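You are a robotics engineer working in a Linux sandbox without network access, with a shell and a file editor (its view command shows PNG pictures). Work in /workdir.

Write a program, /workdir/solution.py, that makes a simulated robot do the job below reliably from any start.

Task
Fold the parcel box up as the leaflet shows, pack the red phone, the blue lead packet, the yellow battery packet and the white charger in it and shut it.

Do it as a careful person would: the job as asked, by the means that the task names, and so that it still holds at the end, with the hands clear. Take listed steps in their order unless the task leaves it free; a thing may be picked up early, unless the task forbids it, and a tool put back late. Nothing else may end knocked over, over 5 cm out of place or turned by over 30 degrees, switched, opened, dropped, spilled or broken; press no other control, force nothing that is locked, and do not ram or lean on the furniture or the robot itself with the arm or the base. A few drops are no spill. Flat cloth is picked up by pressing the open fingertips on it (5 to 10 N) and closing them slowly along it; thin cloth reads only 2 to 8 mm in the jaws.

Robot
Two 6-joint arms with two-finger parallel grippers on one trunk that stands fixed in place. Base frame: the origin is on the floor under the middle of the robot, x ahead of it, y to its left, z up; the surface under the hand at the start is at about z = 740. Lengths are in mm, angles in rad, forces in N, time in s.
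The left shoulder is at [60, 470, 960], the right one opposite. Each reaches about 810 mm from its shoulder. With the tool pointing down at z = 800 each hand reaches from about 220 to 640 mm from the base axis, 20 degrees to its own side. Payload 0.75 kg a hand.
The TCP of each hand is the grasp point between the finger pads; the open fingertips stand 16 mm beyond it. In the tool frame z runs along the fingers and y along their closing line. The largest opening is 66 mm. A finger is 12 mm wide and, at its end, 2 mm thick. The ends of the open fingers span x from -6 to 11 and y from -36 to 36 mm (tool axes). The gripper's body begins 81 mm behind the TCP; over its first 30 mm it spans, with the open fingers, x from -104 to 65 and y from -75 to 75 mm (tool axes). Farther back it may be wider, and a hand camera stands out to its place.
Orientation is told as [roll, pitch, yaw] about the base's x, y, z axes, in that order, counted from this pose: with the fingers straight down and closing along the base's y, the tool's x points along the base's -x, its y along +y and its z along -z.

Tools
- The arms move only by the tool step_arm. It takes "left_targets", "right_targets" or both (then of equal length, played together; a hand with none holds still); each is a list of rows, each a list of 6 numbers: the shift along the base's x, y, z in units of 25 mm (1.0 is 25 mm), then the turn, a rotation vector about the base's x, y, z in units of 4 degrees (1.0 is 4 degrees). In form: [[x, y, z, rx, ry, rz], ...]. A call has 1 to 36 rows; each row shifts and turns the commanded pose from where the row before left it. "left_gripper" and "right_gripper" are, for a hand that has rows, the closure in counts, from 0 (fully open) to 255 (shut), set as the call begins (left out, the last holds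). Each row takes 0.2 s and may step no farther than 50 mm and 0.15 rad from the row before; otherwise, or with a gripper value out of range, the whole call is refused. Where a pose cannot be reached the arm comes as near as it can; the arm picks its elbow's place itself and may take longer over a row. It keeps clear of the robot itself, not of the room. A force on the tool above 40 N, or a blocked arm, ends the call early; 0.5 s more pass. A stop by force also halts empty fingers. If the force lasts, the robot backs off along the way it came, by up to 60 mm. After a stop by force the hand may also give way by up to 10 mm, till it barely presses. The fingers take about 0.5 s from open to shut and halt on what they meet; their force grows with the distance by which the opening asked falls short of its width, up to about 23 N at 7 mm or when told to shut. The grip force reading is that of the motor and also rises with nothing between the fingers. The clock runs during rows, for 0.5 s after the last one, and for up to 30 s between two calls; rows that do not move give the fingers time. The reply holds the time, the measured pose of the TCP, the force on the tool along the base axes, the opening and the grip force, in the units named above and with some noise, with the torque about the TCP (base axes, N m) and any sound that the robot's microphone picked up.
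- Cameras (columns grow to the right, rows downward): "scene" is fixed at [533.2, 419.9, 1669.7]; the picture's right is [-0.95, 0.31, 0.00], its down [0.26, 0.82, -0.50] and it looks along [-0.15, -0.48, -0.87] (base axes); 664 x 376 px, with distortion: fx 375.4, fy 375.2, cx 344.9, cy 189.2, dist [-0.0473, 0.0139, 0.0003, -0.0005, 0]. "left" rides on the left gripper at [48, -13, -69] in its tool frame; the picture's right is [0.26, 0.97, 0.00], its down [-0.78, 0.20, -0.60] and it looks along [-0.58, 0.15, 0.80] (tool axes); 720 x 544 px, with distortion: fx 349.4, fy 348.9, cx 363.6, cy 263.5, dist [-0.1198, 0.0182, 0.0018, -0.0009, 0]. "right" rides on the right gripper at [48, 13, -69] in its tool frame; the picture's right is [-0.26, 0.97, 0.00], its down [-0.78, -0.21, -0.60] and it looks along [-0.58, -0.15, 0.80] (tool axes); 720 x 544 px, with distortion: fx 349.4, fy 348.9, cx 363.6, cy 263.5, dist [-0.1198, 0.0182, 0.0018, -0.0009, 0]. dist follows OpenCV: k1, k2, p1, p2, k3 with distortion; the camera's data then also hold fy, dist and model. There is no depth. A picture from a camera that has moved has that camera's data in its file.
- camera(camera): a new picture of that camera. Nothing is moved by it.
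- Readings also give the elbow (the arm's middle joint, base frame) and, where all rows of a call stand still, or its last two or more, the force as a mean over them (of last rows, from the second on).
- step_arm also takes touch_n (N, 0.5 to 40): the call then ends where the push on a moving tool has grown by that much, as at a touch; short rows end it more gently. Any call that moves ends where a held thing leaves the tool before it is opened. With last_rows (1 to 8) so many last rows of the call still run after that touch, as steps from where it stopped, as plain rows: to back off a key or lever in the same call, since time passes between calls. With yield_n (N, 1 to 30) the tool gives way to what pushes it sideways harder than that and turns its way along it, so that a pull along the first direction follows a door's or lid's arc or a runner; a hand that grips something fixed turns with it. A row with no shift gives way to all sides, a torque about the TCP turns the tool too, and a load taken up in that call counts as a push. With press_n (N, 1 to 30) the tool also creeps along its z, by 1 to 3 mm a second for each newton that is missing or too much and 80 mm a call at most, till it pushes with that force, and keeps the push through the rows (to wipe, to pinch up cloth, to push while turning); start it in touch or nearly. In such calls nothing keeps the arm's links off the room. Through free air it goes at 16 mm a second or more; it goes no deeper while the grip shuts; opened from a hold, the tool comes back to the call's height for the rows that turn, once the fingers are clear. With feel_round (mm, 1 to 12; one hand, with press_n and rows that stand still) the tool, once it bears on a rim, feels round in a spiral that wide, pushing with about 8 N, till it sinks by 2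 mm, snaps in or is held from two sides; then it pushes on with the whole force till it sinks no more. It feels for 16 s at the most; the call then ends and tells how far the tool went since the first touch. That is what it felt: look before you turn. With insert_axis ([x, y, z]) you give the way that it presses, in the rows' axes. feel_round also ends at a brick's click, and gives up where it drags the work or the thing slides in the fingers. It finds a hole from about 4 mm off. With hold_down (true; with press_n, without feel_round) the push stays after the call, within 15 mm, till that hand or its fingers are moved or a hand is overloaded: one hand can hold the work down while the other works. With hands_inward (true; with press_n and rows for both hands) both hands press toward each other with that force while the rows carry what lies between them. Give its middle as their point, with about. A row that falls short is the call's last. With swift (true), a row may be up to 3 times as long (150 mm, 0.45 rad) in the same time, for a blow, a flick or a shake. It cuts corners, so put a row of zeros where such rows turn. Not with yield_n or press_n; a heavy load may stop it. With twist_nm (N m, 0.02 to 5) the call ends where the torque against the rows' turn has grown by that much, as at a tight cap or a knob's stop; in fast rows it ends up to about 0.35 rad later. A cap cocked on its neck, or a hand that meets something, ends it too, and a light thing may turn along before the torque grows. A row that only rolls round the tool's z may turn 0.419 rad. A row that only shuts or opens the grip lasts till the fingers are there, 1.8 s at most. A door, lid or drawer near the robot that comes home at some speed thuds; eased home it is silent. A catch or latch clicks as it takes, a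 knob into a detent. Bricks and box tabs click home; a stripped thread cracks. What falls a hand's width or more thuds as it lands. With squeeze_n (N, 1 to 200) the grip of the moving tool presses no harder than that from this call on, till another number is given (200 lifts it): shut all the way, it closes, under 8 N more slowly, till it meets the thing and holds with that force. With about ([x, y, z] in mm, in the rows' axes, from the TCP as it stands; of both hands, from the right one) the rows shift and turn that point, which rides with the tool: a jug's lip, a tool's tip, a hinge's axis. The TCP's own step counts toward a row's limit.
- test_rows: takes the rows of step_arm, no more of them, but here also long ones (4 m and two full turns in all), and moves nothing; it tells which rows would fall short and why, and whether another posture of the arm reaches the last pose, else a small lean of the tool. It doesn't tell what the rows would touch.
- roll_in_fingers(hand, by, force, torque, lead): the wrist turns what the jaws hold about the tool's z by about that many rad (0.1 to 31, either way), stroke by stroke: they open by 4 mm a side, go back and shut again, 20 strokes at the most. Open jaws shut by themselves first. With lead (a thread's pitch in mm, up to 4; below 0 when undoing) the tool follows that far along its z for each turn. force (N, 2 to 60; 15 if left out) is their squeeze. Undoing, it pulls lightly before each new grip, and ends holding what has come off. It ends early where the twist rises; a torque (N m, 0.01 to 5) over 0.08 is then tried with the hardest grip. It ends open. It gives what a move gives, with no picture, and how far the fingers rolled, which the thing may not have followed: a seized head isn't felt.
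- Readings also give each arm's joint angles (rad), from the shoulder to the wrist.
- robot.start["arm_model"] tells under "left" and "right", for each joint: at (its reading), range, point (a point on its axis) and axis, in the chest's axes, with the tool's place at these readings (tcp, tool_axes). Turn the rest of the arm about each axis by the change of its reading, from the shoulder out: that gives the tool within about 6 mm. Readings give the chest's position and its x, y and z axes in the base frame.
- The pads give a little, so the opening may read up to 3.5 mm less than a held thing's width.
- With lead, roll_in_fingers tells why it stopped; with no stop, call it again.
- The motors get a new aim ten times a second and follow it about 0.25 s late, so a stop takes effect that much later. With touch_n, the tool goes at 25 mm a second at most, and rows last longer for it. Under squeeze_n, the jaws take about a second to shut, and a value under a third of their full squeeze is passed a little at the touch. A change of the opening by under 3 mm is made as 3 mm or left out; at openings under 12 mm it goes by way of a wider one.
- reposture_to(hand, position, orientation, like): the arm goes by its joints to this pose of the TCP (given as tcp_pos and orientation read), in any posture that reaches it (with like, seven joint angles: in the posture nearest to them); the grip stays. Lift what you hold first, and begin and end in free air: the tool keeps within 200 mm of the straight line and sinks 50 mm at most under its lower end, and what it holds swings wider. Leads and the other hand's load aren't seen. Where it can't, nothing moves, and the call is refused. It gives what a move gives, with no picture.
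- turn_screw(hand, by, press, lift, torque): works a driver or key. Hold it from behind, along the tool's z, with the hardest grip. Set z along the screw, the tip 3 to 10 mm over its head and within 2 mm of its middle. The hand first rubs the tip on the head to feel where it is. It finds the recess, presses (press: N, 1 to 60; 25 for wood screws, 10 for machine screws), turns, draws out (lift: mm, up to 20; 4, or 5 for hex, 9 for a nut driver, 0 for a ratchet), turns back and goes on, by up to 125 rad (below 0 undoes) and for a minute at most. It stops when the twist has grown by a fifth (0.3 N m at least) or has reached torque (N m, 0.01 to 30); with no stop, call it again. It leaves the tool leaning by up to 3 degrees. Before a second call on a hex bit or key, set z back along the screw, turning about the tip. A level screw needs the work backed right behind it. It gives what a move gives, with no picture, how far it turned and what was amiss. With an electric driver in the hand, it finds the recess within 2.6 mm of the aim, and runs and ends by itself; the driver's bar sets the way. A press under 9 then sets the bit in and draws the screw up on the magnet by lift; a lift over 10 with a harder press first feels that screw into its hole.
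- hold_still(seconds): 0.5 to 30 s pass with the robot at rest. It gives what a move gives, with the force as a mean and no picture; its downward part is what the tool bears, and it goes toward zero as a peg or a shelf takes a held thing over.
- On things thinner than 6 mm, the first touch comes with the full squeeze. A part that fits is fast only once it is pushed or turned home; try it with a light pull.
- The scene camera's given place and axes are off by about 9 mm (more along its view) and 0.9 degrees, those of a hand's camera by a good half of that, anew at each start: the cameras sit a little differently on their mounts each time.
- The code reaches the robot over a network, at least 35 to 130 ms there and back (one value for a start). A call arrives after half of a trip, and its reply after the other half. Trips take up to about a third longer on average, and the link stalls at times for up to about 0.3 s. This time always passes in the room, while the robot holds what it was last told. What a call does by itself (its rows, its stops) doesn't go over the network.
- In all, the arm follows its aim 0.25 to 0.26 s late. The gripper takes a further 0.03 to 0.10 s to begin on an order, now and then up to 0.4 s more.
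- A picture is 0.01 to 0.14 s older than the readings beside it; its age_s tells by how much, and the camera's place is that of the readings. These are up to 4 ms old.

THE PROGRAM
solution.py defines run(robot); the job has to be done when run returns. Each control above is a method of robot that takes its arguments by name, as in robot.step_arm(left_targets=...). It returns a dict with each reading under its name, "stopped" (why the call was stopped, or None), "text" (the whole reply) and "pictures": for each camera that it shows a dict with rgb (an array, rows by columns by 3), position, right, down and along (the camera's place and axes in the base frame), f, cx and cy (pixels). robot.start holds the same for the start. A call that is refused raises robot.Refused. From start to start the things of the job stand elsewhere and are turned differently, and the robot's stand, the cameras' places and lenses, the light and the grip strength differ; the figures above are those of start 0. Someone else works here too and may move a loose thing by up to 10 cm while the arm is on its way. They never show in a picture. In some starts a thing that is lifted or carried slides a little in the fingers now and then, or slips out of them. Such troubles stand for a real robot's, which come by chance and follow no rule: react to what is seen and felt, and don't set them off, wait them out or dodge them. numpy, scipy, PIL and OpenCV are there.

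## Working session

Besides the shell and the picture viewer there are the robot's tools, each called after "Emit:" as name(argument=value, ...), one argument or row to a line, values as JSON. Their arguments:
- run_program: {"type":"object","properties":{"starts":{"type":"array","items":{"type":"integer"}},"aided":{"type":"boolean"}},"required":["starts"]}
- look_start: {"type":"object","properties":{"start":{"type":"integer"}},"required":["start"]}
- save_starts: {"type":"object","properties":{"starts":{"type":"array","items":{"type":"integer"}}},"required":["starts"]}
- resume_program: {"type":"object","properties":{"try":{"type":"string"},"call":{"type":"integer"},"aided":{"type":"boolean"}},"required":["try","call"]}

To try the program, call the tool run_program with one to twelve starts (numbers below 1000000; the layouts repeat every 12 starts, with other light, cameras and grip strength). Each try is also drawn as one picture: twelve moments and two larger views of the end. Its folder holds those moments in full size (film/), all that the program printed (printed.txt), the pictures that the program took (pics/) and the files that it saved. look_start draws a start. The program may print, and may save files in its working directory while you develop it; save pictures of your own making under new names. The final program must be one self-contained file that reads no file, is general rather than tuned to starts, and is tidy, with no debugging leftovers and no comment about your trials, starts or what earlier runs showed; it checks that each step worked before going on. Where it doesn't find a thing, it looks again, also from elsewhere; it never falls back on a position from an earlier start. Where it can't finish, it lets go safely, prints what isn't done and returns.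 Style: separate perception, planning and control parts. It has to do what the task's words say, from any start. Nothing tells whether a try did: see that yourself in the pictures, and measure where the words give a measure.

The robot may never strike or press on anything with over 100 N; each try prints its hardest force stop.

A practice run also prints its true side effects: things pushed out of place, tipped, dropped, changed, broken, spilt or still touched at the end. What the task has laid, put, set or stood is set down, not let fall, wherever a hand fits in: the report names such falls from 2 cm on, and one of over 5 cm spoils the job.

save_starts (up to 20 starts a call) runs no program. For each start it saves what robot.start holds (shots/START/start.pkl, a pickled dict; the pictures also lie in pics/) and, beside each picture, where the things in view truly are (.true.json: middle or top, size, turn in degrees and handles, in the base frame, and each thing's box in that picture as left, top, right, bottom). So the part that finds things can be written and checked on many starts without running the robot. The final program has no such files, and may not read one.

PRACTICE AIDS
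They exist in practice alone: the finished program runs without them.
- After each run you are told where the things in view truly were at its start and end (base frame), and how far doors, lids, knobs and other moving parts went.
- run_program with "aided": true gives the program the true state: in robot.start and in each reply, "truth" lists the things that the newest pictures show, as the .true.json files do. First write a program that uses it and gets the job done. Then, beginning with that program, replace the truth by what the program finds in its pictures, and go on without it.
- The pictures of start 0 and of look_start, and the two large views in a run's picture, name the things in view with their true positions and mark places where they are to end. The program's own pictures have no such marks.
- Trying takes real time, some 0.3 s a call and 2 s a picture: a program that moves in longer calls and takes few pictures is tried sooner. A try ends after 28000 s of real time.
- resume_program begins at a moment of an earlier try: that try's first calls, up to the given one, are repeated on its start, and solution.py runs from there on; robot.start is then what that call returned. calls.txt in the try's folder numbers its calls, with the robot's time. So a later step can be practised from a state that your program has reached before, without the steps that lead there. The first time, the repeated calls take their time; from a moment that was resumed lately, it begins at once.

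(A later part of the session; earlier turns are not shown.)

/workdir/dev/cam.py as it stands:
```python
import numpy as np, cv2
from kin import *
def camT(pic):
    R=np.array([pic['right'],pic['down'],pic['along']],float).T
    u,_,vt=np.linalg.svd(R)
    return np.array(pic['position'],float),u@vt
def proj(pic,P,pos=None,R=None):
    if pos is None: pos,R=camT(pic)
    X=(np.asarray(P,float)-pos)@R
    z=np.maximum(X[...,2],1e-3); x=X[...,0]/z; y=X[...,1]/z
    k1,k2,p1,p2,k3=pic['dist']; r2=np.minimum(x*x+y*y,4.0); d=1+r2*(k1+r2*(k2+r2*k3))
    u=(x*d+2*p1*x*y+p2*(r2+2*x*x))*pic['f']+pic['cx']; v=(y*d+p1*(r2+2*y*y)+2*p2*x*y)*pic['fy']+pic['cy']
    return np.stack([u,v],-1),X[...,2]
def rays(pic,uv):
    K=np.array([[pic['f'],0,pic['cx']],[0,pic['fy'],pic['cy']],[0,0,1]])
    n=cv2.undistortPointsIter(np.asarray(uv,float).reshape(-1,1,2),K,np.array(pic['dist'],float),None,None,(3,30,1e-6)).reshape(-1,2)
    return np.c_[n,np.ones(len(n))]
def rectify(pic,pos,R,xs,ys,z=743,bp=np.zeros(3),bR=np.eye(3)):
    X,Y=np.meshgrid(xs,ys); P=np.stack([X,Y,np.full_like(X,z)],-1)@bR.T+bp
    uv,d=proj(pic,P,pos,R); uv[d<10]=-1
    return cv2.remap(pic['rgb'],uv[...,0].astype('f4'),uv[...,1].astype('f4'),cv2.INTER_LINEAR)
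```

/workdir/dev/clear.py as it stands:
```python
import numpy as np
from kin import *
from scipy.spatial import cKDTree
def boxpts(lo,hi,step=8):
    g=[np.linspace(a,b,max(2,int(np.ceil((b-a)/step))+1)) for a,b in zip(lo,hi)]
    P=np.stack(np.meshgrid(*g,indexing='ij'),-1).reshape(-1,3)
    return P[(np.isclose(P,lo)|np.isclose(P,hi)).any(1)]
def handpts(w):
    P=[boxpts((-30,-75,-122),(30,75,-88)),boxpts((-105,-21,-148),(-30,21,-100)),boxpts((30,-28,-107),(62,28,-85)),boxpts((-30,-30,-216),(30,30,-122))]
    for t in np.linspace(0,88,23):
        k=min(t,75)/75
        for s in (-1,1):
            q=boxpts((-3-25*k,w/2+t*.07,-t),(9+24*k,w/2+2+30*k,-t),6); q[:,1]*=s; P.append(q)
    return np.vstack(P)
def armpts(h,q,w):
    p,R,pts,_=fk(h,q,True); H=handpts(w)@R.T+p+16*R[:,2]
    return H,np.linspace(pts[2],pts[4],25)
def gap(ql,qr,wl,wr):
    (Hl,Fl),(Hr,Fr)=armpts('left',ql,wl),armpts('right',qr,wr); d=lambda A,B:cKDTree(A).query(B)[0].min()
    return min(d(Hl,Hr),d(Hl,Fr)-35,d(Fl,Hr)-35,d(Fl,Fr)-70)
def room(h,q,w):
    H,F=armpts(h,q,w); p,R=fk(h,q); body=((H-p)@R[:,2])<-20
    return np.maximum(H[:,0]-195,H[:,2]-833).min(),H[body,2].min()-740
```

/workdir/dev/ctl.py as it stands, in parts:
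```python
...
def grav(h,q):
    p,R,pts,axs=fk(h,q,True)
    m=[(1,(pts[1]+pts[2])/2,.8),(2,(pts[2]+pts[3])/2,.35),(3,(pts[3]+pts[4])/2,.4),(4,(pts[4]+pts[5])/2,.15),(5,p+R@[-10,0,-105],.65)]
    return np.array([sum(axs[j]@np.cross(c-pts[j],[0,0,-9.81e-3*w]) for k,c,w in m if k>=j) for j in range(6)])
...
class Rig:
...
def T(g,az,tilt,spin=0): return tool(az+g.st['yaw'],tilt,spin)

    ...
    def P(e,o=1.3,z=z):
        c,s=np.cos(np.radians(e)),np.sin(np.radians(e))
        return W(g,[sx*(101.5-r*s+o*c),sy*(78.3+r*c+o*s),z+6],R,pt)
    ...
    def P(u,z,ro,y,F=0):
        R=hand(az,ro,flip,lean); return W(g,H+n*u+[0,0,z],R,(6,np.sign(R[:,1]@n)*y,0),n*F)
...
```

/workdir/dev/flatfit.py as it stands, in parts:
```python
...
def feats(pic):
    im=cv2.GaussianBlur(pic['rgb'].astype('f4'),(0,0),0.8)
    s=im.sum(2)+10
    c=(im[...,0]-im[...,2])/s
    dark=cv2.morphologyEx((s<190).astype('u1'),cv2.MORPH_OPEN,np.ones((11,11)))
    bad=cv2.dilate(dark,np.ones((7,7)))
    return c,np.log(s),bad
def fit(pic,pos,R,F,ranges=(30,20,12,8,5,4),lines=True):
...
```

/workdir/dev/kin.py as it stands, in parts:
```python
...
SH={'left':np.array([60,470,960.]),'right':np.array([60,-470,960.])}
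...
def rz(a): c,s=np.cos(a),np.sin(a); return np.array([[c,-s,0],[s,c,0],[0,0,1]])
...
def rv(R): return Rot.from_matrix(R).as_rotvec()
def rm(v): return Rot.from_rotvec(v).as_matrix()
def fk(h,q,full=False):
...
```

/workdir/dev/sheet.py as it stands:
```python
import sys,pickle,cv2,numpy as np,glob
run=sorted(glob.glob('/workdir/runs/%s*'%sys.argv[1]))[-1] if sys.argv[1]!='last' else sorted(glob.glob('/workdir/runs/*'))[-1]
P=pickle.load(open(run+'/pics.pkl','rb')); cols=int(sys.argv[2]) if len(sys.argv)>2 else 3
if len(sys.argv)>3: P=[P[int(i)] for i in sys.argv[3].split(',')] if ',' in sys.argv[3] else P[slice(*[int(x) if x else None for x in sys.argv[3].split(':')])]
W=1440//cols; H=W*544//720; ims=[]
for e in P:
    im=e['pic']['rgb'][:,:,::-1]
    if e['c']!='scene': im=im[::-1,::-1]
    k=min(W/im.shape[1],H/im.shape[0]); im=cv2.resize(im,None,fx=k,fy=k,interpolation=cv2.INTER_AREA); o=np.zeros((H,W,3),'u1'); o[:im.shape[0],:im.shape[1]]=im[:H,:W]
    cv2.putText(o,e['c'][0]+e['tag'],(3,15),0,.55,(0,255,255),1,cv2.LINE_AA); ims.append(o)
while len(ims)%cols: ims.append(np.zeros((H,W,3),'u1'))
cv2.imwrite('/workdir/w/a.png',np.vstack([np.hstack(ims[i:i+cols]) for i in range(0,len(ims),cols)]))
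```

Emit:
run_program(
  starts=[3,9],
  aided=true,
)

```text
start 3: the program ran to its end; ended at 456 s after 192 calls; force stops 0; side effects: none; picture: runs/050_start3/film.png
truly, at the start (base frame, mm): parcel box middle [401.0, -126.0, 741.0], turned -155.0 degrees; red phone middle [287.0, 128.0, 748.0], turned -112.0 degrees; parcel box inside top [402.0, -128.0, 743.0], turned -155.0 degrees; blue lead packet middle [357.0, 233.0, 750.0], turned -67.0 degrees; yellow battery packet middle [460.0, 168.0, 748.0], turned -28.0 degrees; white charger middle [515.0, 287.0, 752.0], turned -12.0 degrees; parcel box right front ear middle [239.0, -84.0, 741.0], turned to -0.0 degrees (shut 90.0, open 0.0); parcel box front wall middle [354.0, -27.0, 741.0], turned to -0.0 degrees (shut 90.0, open 0.0); parcel box wall top middle [341.0, 1.0, 741.0], turned to -0.0 degrees (shut 90.0, open 0.0); parcel box inner wall middle [328.0, 28.0, 741.0], turned to -0.0 degrees (shut 90.0, open 0.0); parcel box right side middle [284.0, -181.0, 741.0], turned to 0.0 degrees (shut 90.0, open 0.0); parcel box left front ear middle [472.0, 26.0, 741.0], turned to -0.0 degrees (shut 90.0, open 0.0); parcel box right back ear middle [330.0, -278.0, 741.0], turned to 0.0 degrees (shut 90.0, open 0.0); parcel box left side middle [518.0, -71.0, 741.0], turned to 0.0 degrees (shut 90.0, open 0.0); parcel box back wall middle [448.0, -225.0, 741.0], turned to -0.0 degrees (shut 90.0, open 0.0); parcel box left back ear middle [564.0, -168.0, 741.0], turned to 0.0 degrees (shut 90.0, open 0.0)
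truly, at the end (base frame, mm): parcel box middle [404.0, -126.0, 742.0], turned -155.0 degrees; red phone middle [287.0, 128.0, 748.0], turned -112.0 degrees; parcel box inside top [405.0, -128.0, 743.0], turned -155.0 degrees; blue lead packet middle [357.0, 233.0, 750.0], turned -67.0 degrees; yellow battery packet middle [460.0, 168.0, 748.0], turned -28.0 degrees; white charger middle [515.0, 287.0, 752.0], turned -12.0 degrees; parcel box wall top middle [344.0, 1.0, 742.0], turned to -0.4 degrees (shut 90.0, open 0.0); parcel box inner wall middle [331.0, 28.0, 742.0], turned to 0.5 degrees (shut 90.0, open 0.0); parcel box front wall middle [357.0, -27.0, 742.0], turned to -0.1 degrees (shut 90.0, open 0.0); parcel box left front ear middle [475.0, 26.0, 742.0], turned to -0.0 degrees (shut 90.0, open 0.0); parcel box right front ear middle [241.0, -84.0, 742.0], turned to -0.0 degrees (shut 90.0, open 0.0); parcel box left side middle [521.0, -71.0, 742.0], turned to 0.0 degrees (shut 90.0, open 0.0); parcel box right side middle [287.0, -181.0, 742.0], turned to 0.1 degrees (shut 90.0, open 0.0); parcel box back wall middle [451.0, -225.0, 741.0], turned to 0.0 degrees (shut 90.0, open 0.0); parcel box right lid wing middle [390.0, -373.0, 742.0], turned to 0.0 degrees (shut 90.0, open 0.0); parcel box left back ear middle [567.0, -168.0, 742.0], turned to 0.1 degrees (shut 90.0, open 0.0)
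truly, parts that move: parcel box right front ear turns from 90 (shut) to 0 (open) degrees: -0 at the start, -0 to -0 on the way, -0 at the end; parcel box front wall turns from 90 (shut) to 0 (open) degrees: -0 at the start, -0.1 to -0 on the way, -0.1 at the end; parcel box wall top turns from 90 (shut) to 0 (open) degrees: -0 at the start, -0.4 to -0 on the way, -0.4 at the end; parcel box inner wall turns from 90 (shut) to 0 (open) degrees: -0 at the start, -0 to 0.6 on the way, 0.5 at the end; parcel box right side turns from 90 (shut) to 0 (open) degrees: 0 at the start, 0 to 0.1 on the way, 0.1 at the end; parcel box left front ear turns from 90 (shut) to 0 (open) degrees: -0 at the start, -0 to -0 on the way, -0 at the end; parcel box right back ear turns from 90 (shut) to 0 (open) degrees: 0 at the start, 0 to 0.1 on the way, 0.1 at the end; parcel box left side turns from 90 (shut) to 0 (open) degrees: 0 at the start, 0 to 0 on the way, 0 at the end
#83 F0 r [ 427.8 -182.9  754.7] err [ 0.8 -1.1 -0.4] F [2.3 1.  3.2] w 66.0 g 0.0
#85 F8 r [ 427.2 -183.7  749.9] err [ 0.2 -1.9  6.8] F [-2.2 -4.7 26.5] w 66.0 g 0.1
#87 F22 r [ 427.5 -183.9  749.8] err [ 0.5 -2.2  6.7] F [-1.4 -3.9 37.2] w 66.0 g 0.0
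#89 F8 r [ 428.6 -182.7  750.4] err [ 1.6 -0.9  7.3] F [-4.1 -3.1  7.8] w 66.0 g 0.0
#179 F0 l [340.2   2.3 752. ] err [-1.  0. -3.] F [0.8 0.  3.6] w 66.0 g 0.1
#181 F8 l [340.9   0.7 750.9] err [-0.3 -1.6  7.8] F [-3.9 11.1 28.4] w 66.0 g 0.1
#183 F22 l [340.5   1.2 750.5] err [-0.7 -1.1  7.4] F [-2.6  7.1 33.3] w 65.8 g 0.1
#185 F8 l [342.1  -1.  753.3] err [ 0.9 -3.2 10.3] F [-4.   6.   2.7] w 66.0 g 0.2

start 9: the program ran to its end; ended at 466 s after 191 calls; force stops 0; side effects: none; picture: runs/050_start9/film.png
truly, at the start (base frame, mm): parcel box middle [432.0, -58.0, 741.0], turned 178.0 degrees; red phone middle [352.0, 243.0, 748.0], turned -120.0 degrees; parcel box inside top [432.0, -60.0, 743.0], turned 178.0 degrees; blue lead packet middle [475.0, 364.0, 750.0], turned 57.0 degrees; yellow battery packet middle [589.0, 261.0, 748.0], turned 152.0 degrees; white charger middle [463.0, 276.0, 752.0], turned 46.0 degrees; parcel box right side middle [303.0, -53.0, 741.0], turned to 0.0 degrees (shut 90.0, open 0.0); parcel box right front ear middle [307.0, 55.0, 741.0], turned to -0.0 degrees (shut 90.0, open 0.0); parcel box right back ear middle [298.0, -160.0, 741.0], turned to 0.0 degrees (shut 90.0, open 0.0); parcel box front wall middle [436.0, 51.0, 741.0], turned to -0.0 degrees (shut 90.0, open 0.0); parcel box wall top middle [437.0, 82.0, 741.0], turned to -0.0 degrees (shut 90.0, open 0.0); parcel box inner wall middle [438.0, 112.0, 741.0], turned to -0.0 degrees (shut 90.0, open 0.0); parcel box back wall middle [427.0, -167.0, 741.0], turned to -0.0 degrees (shut 90.0, open 0.0); parcel box right lid wing middle [305.0, -270.0, 741.0], turned to 0.0 degrees (shut 90.0, open 0.0); parcel box left side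 middle [561.0, -63.0, 741.0], turned to 0.0 degrees (shut 90.0, open 0.0); parcel box left front ear middle [565.0, 44.0, 741.0], turned to -0.0 degrees (shut 90.0, open 0.0)
truly, at the end (base frame, mm): parcel box middle [434.0, -58.0, 742.0], turned 178.0 degrees; red phone middle [352.0, 243.0, 748.0], turned -120.0 degrees; parcel box inside top [434.0, -60.0, 743.0], turned 178.0 degrees; blue lead packet middle [475.0, 364.0, 750.0], turned 57.0 degrees; yellow battery packet middle [589.0, 261.0, 748.0], turned 152.0 degrees; white charger middle [463.0, 276.0, 752.0], turned 46.0 degrees; parcel box wall top middle [440.0, 82.0, 742.0], turned to -0.4 degrees (shut 90.0, open 0.0); parcel box inner wall middle [441.0, 112.0, 742.0], turned to 0.4 degrees (shut 90.0, open 0.0); parcel box front wall middle [439.0, 51.0, 742.0], turned to -0.1 degrees (shut 90.0, open 0.0); parcel box right front ear middle [310.0, 55.0, 742.0], turned to -0.0 degrees (shut 90.0, open 0.0); parcel box left front ear middle [567.0, 43.0, 742.0], turned to -0.0 degrees (shut 90.0, open 0.0); parcel box right side middle [305.0, -53.0, 742.0], turned to 0.1 degrees (shut 90.0, open 0.0); parcel box left side middle [563.0, -64.0, 742.0], turned to 0.0 degrees (shut 90.0, open 0.0); parcel box back wall middle [429.0, -168.0, 742.0], turned to 0.0 degrees (shut 90.0, open 0.0); parcel box lid flap middle [420.0, -371.0, 741.0], turned to -0.0 degrees (shut 90.0, open 0.0); parcel box right back ear middle [300.0, -160.0, 742.0], turned to 0.1 degrees (shut 90.0, open 0.0)
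truly, parts that move: parcel box right side turns from 90 (shut) to 0 (open) degrees: 0 at the start, 0 to 0.1 on the way, 0.1 at the end; parcel box right front ear turns from 90 (shut) to 0 (open) degrees: -0 at the start, -0 to -0 on the way, -0 at the end; parcel box right back ear turns from 90 (shut) to 0 (open) degrees: 0 at the start, 0 to 0.1 on the way, 0.1 at the end; parcel box front wall turns from 90 (shut) to 0 (open) degrees: -0 at the start, -0.1 to -0 on the way, -0.1 at the end; parcel box wall top turns from 90 (shut) to 0 (open) degrees: -0 at the start, -0.4 to -0 on the way, -0.4 at the end; parcel box inner wall turns from 90 (shut) to 0 (open) degrees: -0 at the start, -0 to 0.5 on the way, 0.4 at the end; parcel box back wall turns from 90 (shut) to 0 (open) degrees: -0 at the start, -0 to 0.1 on the way, 0 at the end; parcel box right lid wing turns from 90 (shut) to 0 (open) degrees: 0 at the start, 0 to 0 on the way, 0 at the end
#82 F0 r [ 430.9 -120.3  754.4] err [ 1.1 -0.8 -0.7] F [0.7 1.2 3.1] w 66.0 g 0.1
#84 F8 r [ 429.  -122.2  743.7] err [-0.9 -2.7  0.6] F [-5.6 -6.6 17.9] w 66.0 g 0.1
#86 F22 r [ 429.1 -122.4  743.7] err [-0.8 -2.9  0.6] F [-4.4 -5.2 24.4] w 66.0 g 0.1
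#88 F8 r [ 432.  -120.1  744.8] err [ 2.2 -0.6  1.7] F [-2.2 -1.9 -0.2] w 66.0 g 0.1
#178 F0 l [436.8  85.2 753. ] err [-0.1  1.7 -2. ] F [ 1.2 -0.9  3.9] w 66.0 g 0.1
#180 F8 l [437.4  85.1 744.3] err [0.5 1.6 1.2] F [-2.8  4.9 18.9] w 65.3 g 0.0
#182 F22 l [437.3  85.5 743.9] err [0.4 2.  0.8] F [ 1.3  1.7 29.2] w 65.3 g 0.1
#184 F8 l [437.9  85.2 745. ] err [0.9 1.7 1.9] F [-5.3  4.4  1.2] w 66.0 g 0.0
```

```bash
cd /workdir; ls -la --time-style=full-iso runs/05*/ | grep -E 'pkl|solution|film.png'; tail -1 runs/050*/calls.txt
```

```text
-rw-r--r--  1 agent agent   1319110 1970-01-01 00:00:00.000000000 +0000 film.png
-rw-r--r--  1 agent agent 103786473 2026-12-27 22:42:54.084044797 +0000 pics.pkl
-rw-r--r--  1 agent agent    868348 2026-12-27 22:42:53.973404563 +0000 snap.pkl
-rw-r--r--  1 agent agent      2474 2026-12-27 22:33:42.197398204 +0000 solution.py
-rw-r--r--  1 agent agent   1256955 1970-01-01 00:00:00.000000000 +0000 film.png
-rw-r--r--  1 agent agent 103784793 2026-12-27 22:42:46.540045136 +0000 pics.pkl
-rw-r--r--  1 agent agent    863826 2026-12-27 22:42:46.288852724 +0000 snap.pkl
-rw-r--r--  1 agent agent      2474 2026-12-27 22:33:42.105999663 +0000 solution.pytail: option used in invalid context -- 1
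```

```bash
cd /workdir; df -h . | tail -1; du -sh runs; cat w/t2.py; cat w/t3.py; python3 dev/sheet.py 050_start3 5 0:40:2
```

```text
/dev/vda        252G  2.4G   79G   3% /
933M	runs
import sys; sys.path.insert(0,'dev')
from cam import *
import pickle
from scipy.optimize import least_squares
np.set_printoptions(precision=1,suppress=True,linewidth=200)
L=[e for e in pickle.load(open('runs/005_start7/log.pkl','rb')) if e['pic']]
fits=pickle.load(open('w/fits.pkl','rb'))
bp=np.array([374,-13,740.]); bR=Rz(-173)
def grav(h,q):
    p,R,pts,axs=fk(h,q,True)
    m=[(1,(pts[1]+pts[2])/2,.8),(2,(pts[2]+pts[3])/2,.35),(3,(pts[3]+pts[4])/2,.4),(4,(pts[4]+pts[5])/2,.15),(5,p+R@[-10,0,-105],.65)]
    return np.array([sum(axs[j]@np.cross(c-pts[j],[0,0,-9.81e-3*w]) for k,c,w in m if k>=j) for j in range(6)])
for h in ('right','left'):
    D=[]
    for e,f in zip(L,fits):
        if e['h']!=h: continue
        p,R=pose(e['r'],h); q=ik(h,p,R,qread(e['r'],h)); cp,cR=camT(e['pic'])
        C=f[2]['cov']*4+np.diag([.3**2]*3+[.001**2]*3)
        D.append(dict(q=q,mp=R.T@(cp-p),mR=R.T@cR,tp=f[0],tR=f[1],W=np.linalg.cholesky(np.linalg.inv(C)).T,g=grav(h,q),s=np.sign(e['q1']-e['q0'])))
    print(h,np.mean([d['mp'] for d in D],0),np.std([d['mp'] for d in D],0))
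    def res(x,use,raw=False):
        out=[]
        for d in D:
            q=d['q']+x[0:6]+use[0]*x[6:12]*d['g']+use[1]*x[12:18]*np.tanh(d['g']/.05)+use[2]*x[18:24]*d['s']+use[3]*x[33:39]*np.sin(d['q'])+use[3]*x[39:45]*np.cos(d['q'])
            p,R=fk(h,q); cp=p+R@(d['mp']+x[24:27]); cR=R@rm(x[27:30])@d['mR']
            B=rz(x[32])@bR; cp=B.T@(cp-bp-[x[30],x[31],0]); cR=B.T@cR
            e=np.r_[cp-d['tp'],rv(cR@d['tR'].T)]
            if raw:
                tip=d['mR'].T@(np.array([0,0,16])-d['mp']); out.append(np.r_[B@(cp+cR@tip-d['tp']-d['tR']@tip),np.degrees(B@e[3:])])
            else: out.append(d['W']@e)
        if raw: return np.array(out)
        return np.r_[np.ravel(out),x/np.array([.1]*6+[.1]*18+[5]*3+[.03]*3+[.5,.5,.005]+[.1]*12)]
    for use in ((0,0,0,0),(1,0,0,0),(1,1,0,0),(1,0,1,0),(1,1,1,0),(1,1,1,1)):
        s=least_squares(res,np.zeros(45),args=(use,),loss='soft_l1',x_scale=[.01]*24+[1]*3+[.01]*3+[1,1,.01]+[.01]*12,max_nfev=30)
        x=s.x; print(use,round(s.cost),'mad',1.48*np.median(np.abs(res(x,use,True)),0),'\n  off',x[:6]*1e3,'cmp',x[6:12]*1e3,'bl',x[12:18]*1e3,'dir',x[18:24]*1e3,'mnt',x[24:27],x[27:30]*1e3,x[33:]*1e3 if use[3] else '')
    print('raw',np.mean(res(0*x,use,True),0),np.std(res(0*x,use,True),0))
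import sys,pickle; sys.path.insert(0,'/workdir/dev')
from ctl import *
out=[]
for run,i in (('010_start7',0),('010_start7',3),('012_start7',1)):
    P=pickle.load(open(f'runs/{run}/pics.pkl','rb')); e=P[i]; h=e['c']
    if h=='scene': continue
    class G: pass
    g=G(); g.arm={'left':G(),'right':G()}; cal7(g); a=g.arm[h]
    pos,R=truecam(e,a.mnt,a.off); p,Rt=e['tip'][h]; w=e['width'][h]
    im=np.clip(255*(e['pic']['rgb']/255.)**.5,0,255).astype('u1')[:,:,::-1]
    for s in (-1,1):
        C=np.array([[x,s*(w/2+y),0] for x,y in((-3,0),(9,0),(9,2),(-3,2))]); uv,_=proj(e['pic'],p+C@Rt.T,pos,R); c=uv.mean(0).astype(int)
        cr=cv2.resize(im[c[1]-50:c[1]+50,c[0]-50:c[0]+50],None,fx=3.6,fy=3.6,interpolation=cv2.INTER_CUBIC)
        cv2.polylines(cr,[((uv-c+50.5)*3.6).astype(int)],True,(0,255,0),1); out.append(cr[::-1,::-1])
    print(run,h,w)
cv2.imwrite('w/a.png',np.hstack(out[:4]))
```

View /workdir/w/a.png

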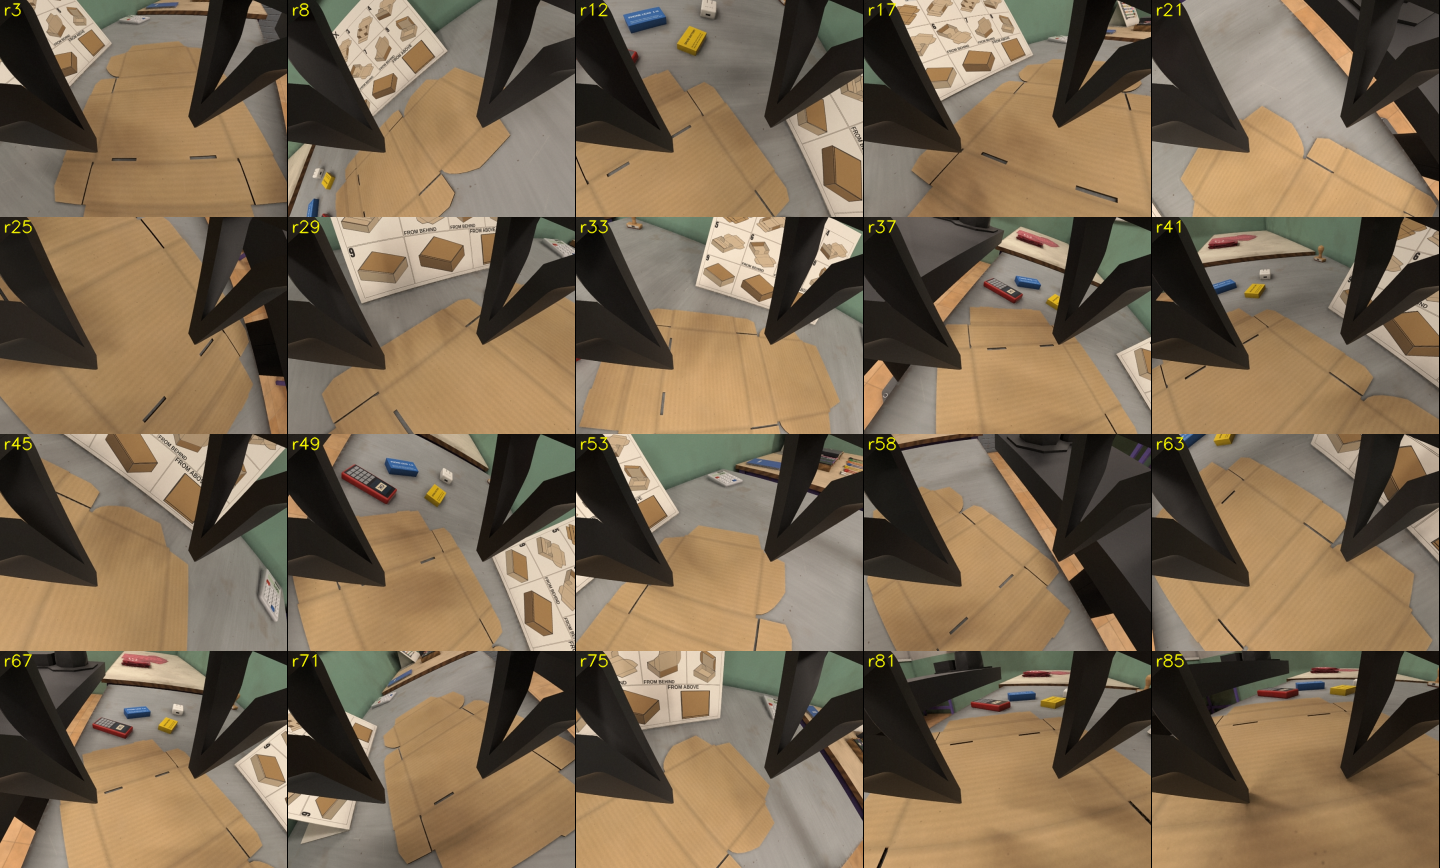

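```bash
cd /workdir; cat > w/c1.py <<'E'
import sys; sys.path.insert(0,'dev')
from ctl import *
import flatfit
from scipy.optimize import least_squares
run=sys.argv[1]; P=pickle.load(open(f'runs/{run}/pics.pkl','rb'))
b=P[0]['truth']['parcel box']; bp=np.array(b['centre'][:2]+[740.]); bR=Rz(b['yaw'])
out={}
for h in('right','left'):
    E=[e for e in P if e['c']==h]; D=[]
    for e in E:
        q=e['q'][h]; p,R=fk(h,q); cp,cR=camT(e['pic'])
        D.append(dict(q=q,mp=R.T@(cp-p),mR=R.T@cR,g=grav(h,q),s=e.get('dirn'),err=e.get('err'),F=e.get('F'),feat=flatfit.feats(e['pic'])))
    def pred(x,d):
        p,R=fk(h,d['q']+x[:6]); cp=p+R@(d['mp']+x[6:9]); cR=R@rm(x[9:12])@d['mR']; B=rz(x[14])@bR
        return B.T@(cp-bp-[x[12],x[13],0]),B.T@cR
    def res(x,DD):
        o=[]
        for d in DD:
            cp,cR=pred(x,d); o.append(d['W']@np.r_[cp-d['tp'],rv(cR@d['tR'].T)])
        return np.r_[np.ravel(o),x/np.array([.06]*6+[4]*3+[.01]*3+[.5,.5,.005])]
    x=np.zeros(15)
    for it in range(3):
        for e,d in zip(E,D):
            d['tp'],d['tR'],f=flatfit.fit(e['pic'],*pred(x,d),d['feat'],(50,35,20,12,8,5,4) if it==0 else (15,10,6,4))
            d['cov']=f['cov']; d['n']=len(f['px']); d['m']=np.median(np.abs(f['px'])) if d['n'] else 9
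            d['W']=np.linalg.cholesky(np.linalg.inv(f['cov']*4+np.diag([1.**2]*3+[.004**2]*3))).T
        DD=[d for d in D if d['m']<.6 and d['n']>60 and d['s'] is not None]
        x=least_squares(res,x,args=(DD,),loss='cauchy',x_scale=[.01]*6+[1]*3+[.01]*3+[1,1,.01],max_nfev=40).x
        print(h,len(DD),x[:6]*1e3,x[6:9],x[9:12]*1e3,x[12:14],np.degrees(x[14]))
    for d in D: del d['feat']
    out[h]=D
pickle.dump((out,bp,bR),open(f'w/fit_{run}.pkl','wb'))
E
(python3 w/c1.py 050_start3 > w/o1.txt &  python3 w/c1.py 050_start9 > w/o2.txt; wait); cat w/o1.txt w/o2.txt
cat > w/c2.py <<'E'
import sys; sys.path.insert(0,'dev')
from ctl import *
from scipy.optimize import least_squares
run=sys.argv[1]; out,bp,bR=pickle.load(open(f'w/fit_{run}.pkl','rb'))
for h in('right','left'):
    A=[d for d in out[h] if d['m']<.7 and d['n']>50]; D=[d for d in A if d['s'] is not None]
    for d in A: d['W']=np.linalg.cholesky(np.linalg.inv(d['cov']*4+np.diag([.3**2]*3+[.001**2]*3))).T
    def res(x,use,raw=False,D=D):
        o=[]
        for d in D:
            s=d['s'] if d['s'] is not None else 0
            q=d['q']+x[0:6]+use[0]*x[6:12]*d['g']+use[1]*x[12:18]*np.tanh(d['g']/.05)+use[2]*x[18:24]*s+use[3]*(x[33:39]*np.sin(d['q'])+x[39:45]*np.cos(d['q']))
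            p,R=fk(h,q); p=p+use[4]*x[45:48]; cp=p+R@(d['mp']+x[24:27]); cR=R@rm(x[27:30])@d['mR']
            if use[4]: M=rm(np.r_[x[48:50],0]); cp=SH[h]+M@(cp-SH[h]); cR=M@cR
            B=rz(x[32])@bR; cp=B.T@(cp-bp-[x[30],x[31],0]); cR=B.T@cR
            e=np.r_[cp-d['tp'],rv(cR@d['tR'].T)]
            if raw:
                tip=d['mR'].T@(np.array([0,0,16])-d['mp']); o.append(np.r_[B@(cp+cR@tip-d['tp']-d['tR']@tip),np.degrees(B@e[3:])])
            else: o.append(d['W']@e)
        if raw: return np.array(o)
        return np.r_[np.ravel(o),x/np.array([.1]*6+[.1]*18+[5]*3+[.03]*3+[.5,.5,.005]+[.1]*12+[5]*3+[.02]*2)]
    for use in ((0,0,0,0,0),(1,0,0,0,0),(0,1,0,0,0),(0,0,1,0,0),(0,0,0,1,0),(0,0,0,0,1),(1,1,1,1,1)):
        s=least_squares(res,np.zeros(50),args=(use,),loss='soft_l1',x_scale=[.01]*24+[1]*3+[.01]*3+[1,1,.01]+[.01]*12+[1]*3+[.01]*2,max_nfev=15)
        x=s.x; print(h[0],len(D),use,round(s.cost),'mad',1.48*np.median(np.abs(res(x,use,True)),0),'off',x[:6]*1e3,*[v for k,v in zip(use,(x[6:12]*1e3,x[12:18]*1e3,x[18:24]*1e3,x[33:45]*1e3,x[45:50]*[1,1,1,1e3,1e3])) if k],'mnt',x[24:27])
E
(python3 w/c2.py 050_start3 > w/o1.txt &  python3 w/c2.py 050_start9 > w/o2.txt; wait); cat w/o1.txt w/o2.txt
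```

```text
right 36 [ 28.7   5.4   2.7 -62.3 -20.5 -31.5] [-2.4  1.3  0.9] [-5.2  1.7 -1.3] [-0.2 -0.2] 0.9527522394249957
right 36 [ 28.6   5.2   2.9 -62.2 -20.6 -31.6] [-2.5  1.3  0.9] [-5.2  1.8 -1.3] [-0.1 -0.2] 0.9536121074056738
right 36 [ 28.3   4.7   3.3 -62.  -20.5 -31.8] [-2.6  1.3  1. ] [-5.2  1.9 -1.3] [-0.1 -0.2] 0.9395260178148425
left 36 [  8.9  15.2 -17.9 -34.8  38.  -26. ] [-3.2 -0.9  5.6] [-6.7  7.   1. ] [-0.2  0.4] 0.2152238006882773
left 36 [  8.9  14.9 -17.7 -34.6  37.9 -26.1] [-3.1 -0.9  5.8] [-6.7  6.9  1. ] [-0.2  0.3] 0.2205185353880911
left 36 [  8.9  15.  -17.7 -34.6  37.8 -26.1] [-3.1 -0.9  5.8] [-6.7  6.9  1. ] [-0.2  0.3] 0.22051271573975664
right 36 [ -4.5   7.6 -10.3  14.8 -29.    3.6] [-0.7 -3.6 -6.9] [-7.2  6.6  0.7] [7.5 0.1] -0.1147821975601142
right 36 [ -4.5   7.6 -10.4  14.7 -29.    3.6] [-0.7 -3.6 -6.9] [-7.3  6.6  0.7] [7.5 0.1] -0.11547899613925833
right 36 [ -4.5   7.6 -10.4  14.7 -29.    3.6] [-0.7 -3.6 -6.9] [-7.3  6.6  0.7] [7.5 0.1] -0.11547730233883186
left 36 [-5.6 -3.2 -0.7 33.6 -4.6 57.5] [-2.8  1.1  0.5] [ 2.9  1.3 -1. ] [ 0.1 -2.9] -0.4014416946773817
left 36 [-5.4 -3.  -1.2 33.5 -4.5 57.4] [-2.8  1.1  0.5] [ 2.9  1.4 -1. ] [ 0.1 -3.1] -0.4104364728433168
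left 36 [-5.4 -2.9 -1.2 33.5 -4.5 57.4] [-2.8  1.1  0.5] [ 2.9  1.4 -1. ] [ 0.1 -3.1] -0.4109315571616537
r 36 (0, 0, 0, 0, 0) 142 mad [0.7 1.2 0.9 0.2 0.2 0.2] off [ 27.6   5.5   0.6 -61.5 -18.2 -23.1] mnt [-2.7  1.   1.3]
r 36 (1, 0, 0, 0, 0) 138 mad [0.7 1.1 1.  0.2 0.2 0.2] off [ 27.6   2.9   2.2 -61.5 -19.  -15.7] [ -0.    0.3  -0.1  -1.4   0.4 -38.8] mnt [-2.6  0.7  1.2]
r 36 (0, 1, 0, 0, 0) 137 mad [0.8 1.2 0.9 0.2 0.2 0.2] off [ 27.5   3.    0.4 -61.4 -19.  -23.9] [ 0.   3.   0.4 -0.3 -0.2 -5.9] mnt [-2.6  1.1  1.1]
r 36 (0, 0, 1, 0, 0) 140 mad [0.7 1.1 1.  0.2 0.2 0.2] off [ 27.7   5.5   0.6 -61.6 -18.4 -23.8] [-0.4  0.2  0.1  0.   0.  -0.3] mnt [-2.7  1.   1.3]
r 36 (0, 0, 0, 1, 0) 128 mad [0.8 1.3 0.9 0.3 0.2 0.2] off [ 22.  -17.5   6.9 -63.  -23.9 -21.9] [ 4.  14.9 -8.   0.6  8.8  2.1  3.9 20.4 -5.5  2.  -2.1  0.3] mnt [-2.6  0.9  1.2]
r 36 (0, 0, 0, 0, 1) 98 mad [1.1 1.3 0.7 0.4 0.2 0.2] off [ 16.   -5.4   3.7 -59.1 -18.2 -23.5] [ -4.4   5.1   0.3 -10.1   0.6] mnt [-3.3  0.7  2.1]
r 36 (1, 1, 1, 1, 1) 68 mad [0.4 1.  0.6 0.2 0.1 0.1] off [ 10.5 -12.9   5.2 -58.  -21.8 -25.3] [-0.   0.3 -0.6  6.5 -7.9 23.6] [ -0.  -12.9   5.2  -0.4  -1.   -7.1] [-0.3 -0.   0.1  0.  -0.  -0.1] [ 1.4  7.6 -5.9 13.   7.6  0.   6.5  6.5 -4.6 -1.3 -0.9  0.1] [ -3.7   5.2  -4.5 -15.4   7.8] mnt [-2.7  0.7 -1.8]
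l 36 (0, 0, 0, 0, 0) 129 mad [1.1 1.4 0.8 0.2 0.2 0.1] off [  8.2  12.3 -13.6 -34.3  37.5 -22.2] mnt [-3.2 -0.5  5.8]
l 36 (1, 0, 0, 0, 0) 113 mad [1.1 1.3 0.6 0.1 0.2 0.1] off [  9.2  28.  -27.2 -35.3  39.  -23.4] [ -0.   -1.2   1.7  -6.5   0.1 -29.8] mnt [-3.1 -0.4  5. ]
l 36 (0, 1, 0, 0, 0) 128 mad [1.1 1.2 0.8 0.1 0.2 0.1] off [  8.1   5.9  -6.6 -34.4  37.2 -23.8] [-0.   5.9 -6.6  0.   0.5 -1.6] mnt [-3.1 -0.5  5.9]
l 36 (0, 0, 1, 0, 0) 125 mad [1.1 1.4 0.6 0.1 0.2 0.2] off [  8.4  13.6 -15.3 -34.6  37.9 -22.1] [-0.  -0.4  0.1 -0.  -0.2  0. ] mnt [-3.1 -0.5  5.5]
l 36 (0, 0, 0, 1, 0) 105 mad [1.  1.1 0.5 0.1 0.2 0.1] off [ 12.3  18.1 -18.2 -30.6  32.3 -20.9] [-6.2 -6.4 -2.2  1.8  1.5  0.1  3.   5.7  2.6 -4.2  4.4 -1.7] mnt [-3.2 -0.6  4.4]
l 36 (0, 0, 0, 0, 1) 116 mad [0.9 1.5 0.6 0.2 0.2 0.1] off [ 12.2  17.8 -10.6 -33.6  37.7 -20.7] [ 2.7 -0.7 -3.1 -7.1 -7.5] mnt [-3.4 -0.4  4.2]
l 36 (1, 1, 1, 1, 1) 110 mad [1.1 0.8 0.6 0.1 0.2 0.1] off [  6.    8.7  -3.6 -22.1  21.4 -11.7] [-0.   0.  -2.9 -1.9 -4.  -0.2] [ 0.   8.7 -3.6 -1.1  1.5 -3.2] [ 0.1 -0.3  0.2  0.  -0.1  0.7] [ -3.9  -5.7  -4.7  -0.1   9.6   0.9  12.1   9.3   4.1 -14.1   9.1  -0.4] [ 0.3 -0.5 -0.7  1.1  0.2] mnt [-2.7 -0.2  1.6]
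r 36 (0, 0, 0, 0, 0) 134 mad [1.  1.3 1.1 0.3 0.2 0.2] off [  1.    5.6  -9.5  14.  -28.8   2. ] mnt [-1.1 -3.6 -6.1]
r 36 (1, 0, 0, 0, 0) 146 mad [1.1 1.2 1.5 0.4 0.2 0.2] off [  5.7   1.1  12.3  15.2 -28.5  -3.7] [-0.   0.4 -5.7  4.5  2.5  0.6] mnt [-0.9 -3.4 -5.8]
r 36 (0, 1, 0, 0, 0) 132 mad [1.  1.3 1.1 0.4 0.2 0.1] off [  1.3   2.6  -4.4  14.1 -29.    3. ] [-0.   2.6 -4.4  0.3 -0.5 -1.3] mnt [-1.  -3.6 -6.1]
r 36 (0, 0, 1, 0, 0) 129 mad [1.  1.3 1.2 0.3 0.2 0.1] off [  1.8   5.   -8.5  14.2 -29.    2.3] [-0.1  0.5  0.5 -0.2  0.7  0.1] mnt [-1.1 -3.5 -6.2]
r 36 (0, 0, 0, 1, 0) 103 mad [0.6 1.  1.1 0.3 0.1 0.1] off [ -7.8  -1.9 -10.6  16.8 -24.4   3.4] [  9.4  12.3  -1.6  -1.4   1.8   2.3   8.3   4.3 -10.9  -2.1  -7.2   1.6] mnt [-1.  -3.5 -6. ]
r 36 (0, 0, 0, 0, 1) 105 mad [0.6 1.4 1.1 0.3 0.2 0.2] off [ -1.8  -1.2 -10.2  13.  -28.8  -0.7] [-6.5 -1.2  1.7 -4.2  8.3] mnt [-0.8 -3.6 -5.2]
r 36 (1, 1, 1, 1, 1) 93 mad [0.5 1.1 1.1 0.3 0.1 0.1] off [ -3.1  -7.2  -7.8  11.9 -22.9  -5. ] [ 0.   1.8  0.2 -4.  -0.6 -0. ] [ 0.  -7.2 -7.8  0.2 -1.4 -2.7] [-0.4  0.1  0.2  0.3  0.3 -0.3] [  6.4  -0.2  -1.5   0.8  -0.1   2.    5.7   4.2 -10.    2.7  -3.2   2.5] [-2.6 -2.5  1.8 -8.1  9.4] mnt [-0.3 -3.3 -5.7]
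l 36 (0, 0, 0, 0, 0) 108 mad [1.2 1.3 1.  0.3 0.3 0.1] off [-6.4 -4.5  1.  31.  -3.6 51.5] mnt [-2.4  1.2  0.5]
l 36 (1, 0, 0, 0, 0) 103 mad [1.3 1.1 0.8 0.3 0.2 0.1] off [-5.7  0.9  2.1 31.3 -3.  49.9] [  0.   -0.4  -1.4  -0.4   4.5 -10. ] mnt [-2.5  1.1  0.7]
l 36 (0, 1, 0, 0, 0) 108 mad [1.3 1.2 1.  0.3 0.3 0.1] off [-6.3 -2.3  0.5 31.  -3.9 51. ] [-0.  -2.3  0.5  0.   0.5 -1.1] mnt [-2.4  1.2  0.6]
l 36 (0, 0, 1, 0, 0) 107 mad [1.2 1.3 1.  0.3 0.2 0.1] off [-6.3 -4.4  0.7 31.1 -3.4 51.7] [-0.1  0.  -0.  -0.2 -0.4 -0.2] mnt [-2.4  1.2  0.6]
l 36 (0, 0, 0, 1, 0) 96 mad [1.1 1.2 0.8 0.2 0.2 0.1] off [  2.4   7.8 -10.8  29.2   1.   50.9] [-7.9 -5.3  3.5  2.  -4.7 -0.4 -1.6 -2.8  0.5  2.5 -0.8  0.9] mnt [-2.6  1.1 -0.3]
l 36 (0, 0, 0, 0, 1) 70 mad [0.8 0.8 0.7 0.1 0.2 0.1] off [-12.8  -0.2  -2.1  28.9  -1.1  50.2] [-4.1 -0.2 -3.8 -8.1 -0.4] mnt [-2.8  1.1 -0.9]
l 36 (1, 1, 1, 1, 1) 61 mad [0.9 0.6 0.6 0.1 0.2 0.1] off [-4.7  9.6 -7.1 21.2  4.  49.2] [ -0.   -3.    1.3 -11.5  -8.4 -30.4] [-0.   9.6 -7.1 -0.1  0.3  0.1] [-0.2  0.1  0.1 -0.1  0.1 -0.1] [-6.1  8.1  5.7 -0.1 -5.2  0.5 -6.4 -5.1  5.9  8.   1.   0.6] [-4.1 -0.8 -5.8 -4.8  2.1] mnt [-2.6  1.  -2.9]
```

```bash
cd /workdir; cat > w/c3.py <<'E'
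import sys; sys.path.insert(0,'dev')
from ctl import *
for run in ('050_start3','050_start9'):
  out,bp,bR=pickle.load(open(f'w/fit_{run}.pkl','rb'))
  for h in('right','left'):
    for d in out[h][-8:-3]:
        p,R=fk(h,d['q']); tip=d['mR'].T@(np.array([9,0,16])-d['mp']); t=bR@(d['tp']+d['tR']@tip)+bp
        print(run,h[0],d['F'],d['n'],'%.2f'%d['m'],'seen-read',t-(p+R@[9,0,16]),'z',t[2].round(1),np.degrees(rv(bR@d['tR']@d['mR'].T@R.T)),np.sqrt(np.diag(d['cov']))[:3])
P=pickle.load(open('runs/050_start3/pics.pkl','rb')); ims=[]
for h in('right','left'):
    E=[e for e in P if e['c']==h][-3:]
    for e in E[::-1]:
        im=np.clip(255*(e['pic']['rgb']/255.)**.5,0,255).astype('u1')[::-1,::-1,::-1]; ims.append(cv2.resize(im[:420],None,fx=2/3,fy=2/3,interpolation=cv2.INTER_AREA))
cv2.imwrite('w/a.png',np.vstack([np.hstack(ims[:3]),np.hstack(ims[3:])]))
E
python3 w/c3.py
```

```text
050_start3 r None 133 0.39 seen-read [-5.6  3.1 -6.4] z 773.9 [-2.3 -2.4  4.6] [0.5 0.3 0.2]
050_start3 r 0 114 0.27 seen-read [-2.8  4.8 -7.5] z 744.0 [-2.  -2.   5.6] [1.3 0.4 0.5]
050_start3 r 8 113 0.22 seen-read [-2.7  6.  -7.7] z 739.1 [-2.  -2.   5.8] [1.4 0.3 0.5]
050_start3 r 22 110 0.22 seen-read [-3.   5.5 -7.4] z 739.3 [-2.  -2.   5.7] [1.4 0.5 0.5]
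050_start3 r 8 110 0.20 seen-read [-3.7  5.  -7.5] z 739.7 [-2.  -1.9  5.9] [1.4 0.4 0.5]
050_start3 l None 328 0.44 seen-read [ 1.3 -1.2 -9.2] z 768.2 [ 3.5 -0.9 -3.4] [0.3 0.1 0.1]
050_start3 l 0 292 0.42 seen-read [ 1.  -1.4 -9.4] z 739.6 [ 3.5 -0.9 -3.6] [0.3 0.1 0.1]
050_start3 l 8 288 0.40 seen-read [ 0.5  0.2 -9.2] z 738.5 [ 3.4 -0.9 -3.7] [0.3 0.1 0.1]
050_start3 l 22 292 0.37 seen-read [ 0.7  0.4 -9.1] z 738.2 [ 3.5 -0.9 -3.7] [0.3 0.1 0.1]
050_start3 l 8 284 0.41 seen-read [ 0.1  0.3 -9.6] z 740.6 [ 3.4 -0.9 -3.7] [0.3 0.1 0.1]
050_start9 r None 140 0.33 seen-read [2.9 1.7 6.4] z 786.0 [ 1.2 -0.8 -1.2] [0.5 0.3 0.2]
050_start9 r 0 120 0.43 seen-read [3.4 1.6 5.9] z 757.2 [ 1.2 -0.8 -1.2] [0.6 0.4 0.2]
050_start9 r 8 117 0.41 seen-read [3.  1.4 5.9] z 746.5 [ 1.1 -0.8 -1.3] [0.7 0.4 0.3]
050_start9 r 22 118 0.41 seen-read [3.6 1.2 5.7] z 746.3 [ 1.1 -0.8 -1.1] [0.8 0.4 0.3]
050_start9 r 8 123 0.42 seen-read [2.4 0.7 6.2] z 747.9 [ 1.1 -0.8 -1.2] [0.7 0.3 0.3]
050_start9 l None 300 0.37 seen-read [ 0.8 -4.2  3.1] z 781.3 [-1.3  2.1  4.8] [0.3 0.1 0.1]
050_start9 l 0 259 0.34 seen-read [ 0.7 -4.4  3. ] z 753.0 [-1.3  2.   4.9] [0.3 0.1 0.1]
050_start9 l 8 226 0.25 seen-read [-0.6 -2.9  3.1] z 744.3 [-1.3  2.   5.1] [0.4 0.1 0.1]
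050_start9 l 22 233 0.27 seen-read [-0.7 -3.   3.1] z 743.9 [-1.3  2.   5. ] [0.4 0.1 0.1]
050_start9 l 8 231 0.29 seen-read [-0.5 -2.6  2.9] z 744.8 [-1.3  2.   5.1] [0.4 0.1 0.1]
```

View /workdir/w/a.png

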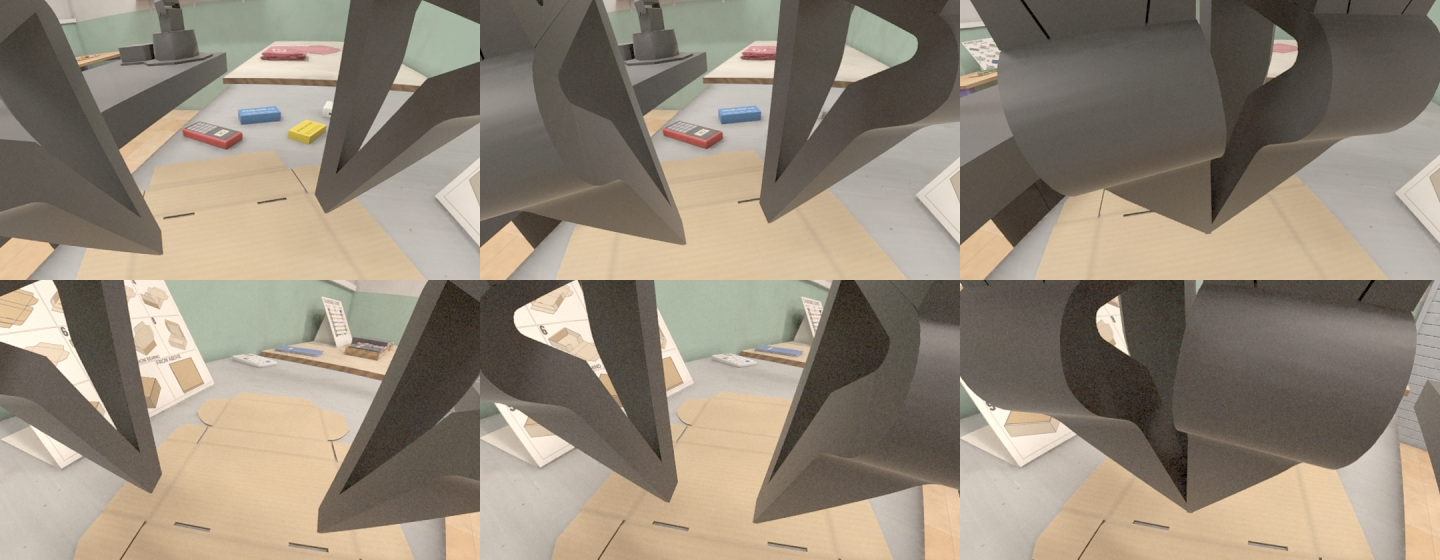

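```bash
cd /workdir; cat > w/c4.py <<'E'
import sys; sys.path.insert(0,'dev')
from ctl import *
P=pickle.load(open('runs/050_start3/pics.pkl','rb')); out=[]
for h,i in(('right',-1),('left',-1),('right',-3),('right',-2)):
    e=[e for e in P if e['c']==h][i]; w=e['width'][h]; p,Rt=fk(h,e['q'][h]); p=p+16*Rt[:,2]; pos,R=camT(e['pic'])
    im=np.clip(255*(e['pic']['rgb']/255.)**.5,0,255).astype('u1')[:,:,::-1]
    for s in (-1,1):
        C=np.array([[x,s*(w/2+y),0] for x,y in((-3,0),(9,0),(9,2),(-3,2))]); uv,_=proj(e['pic'],p+C@Rt.T,pos,R); c=uv.mean(0).astype(int)
        cr=cv2.resize(im[c[1]-45:c[1]+45,c[0]-45:c[0]+45],None,fx=4,fy=4,interpolation=cv2.INTER_CUBIC)
        cv2.polylines(cr,[((uv-c+45.5)*4).astype(int)],True,(0,255,0),1); out.append(cr[::-1,::-1])
    print(h,w)
cv2.imwrite('w/a.png',np.vstack([np.hstack(out[:4]),np.hstack(out[4:])]))
E
python3 w/c4.py
```

```text
right 66.0
left 66.0
right 0.0
right 33.0
```

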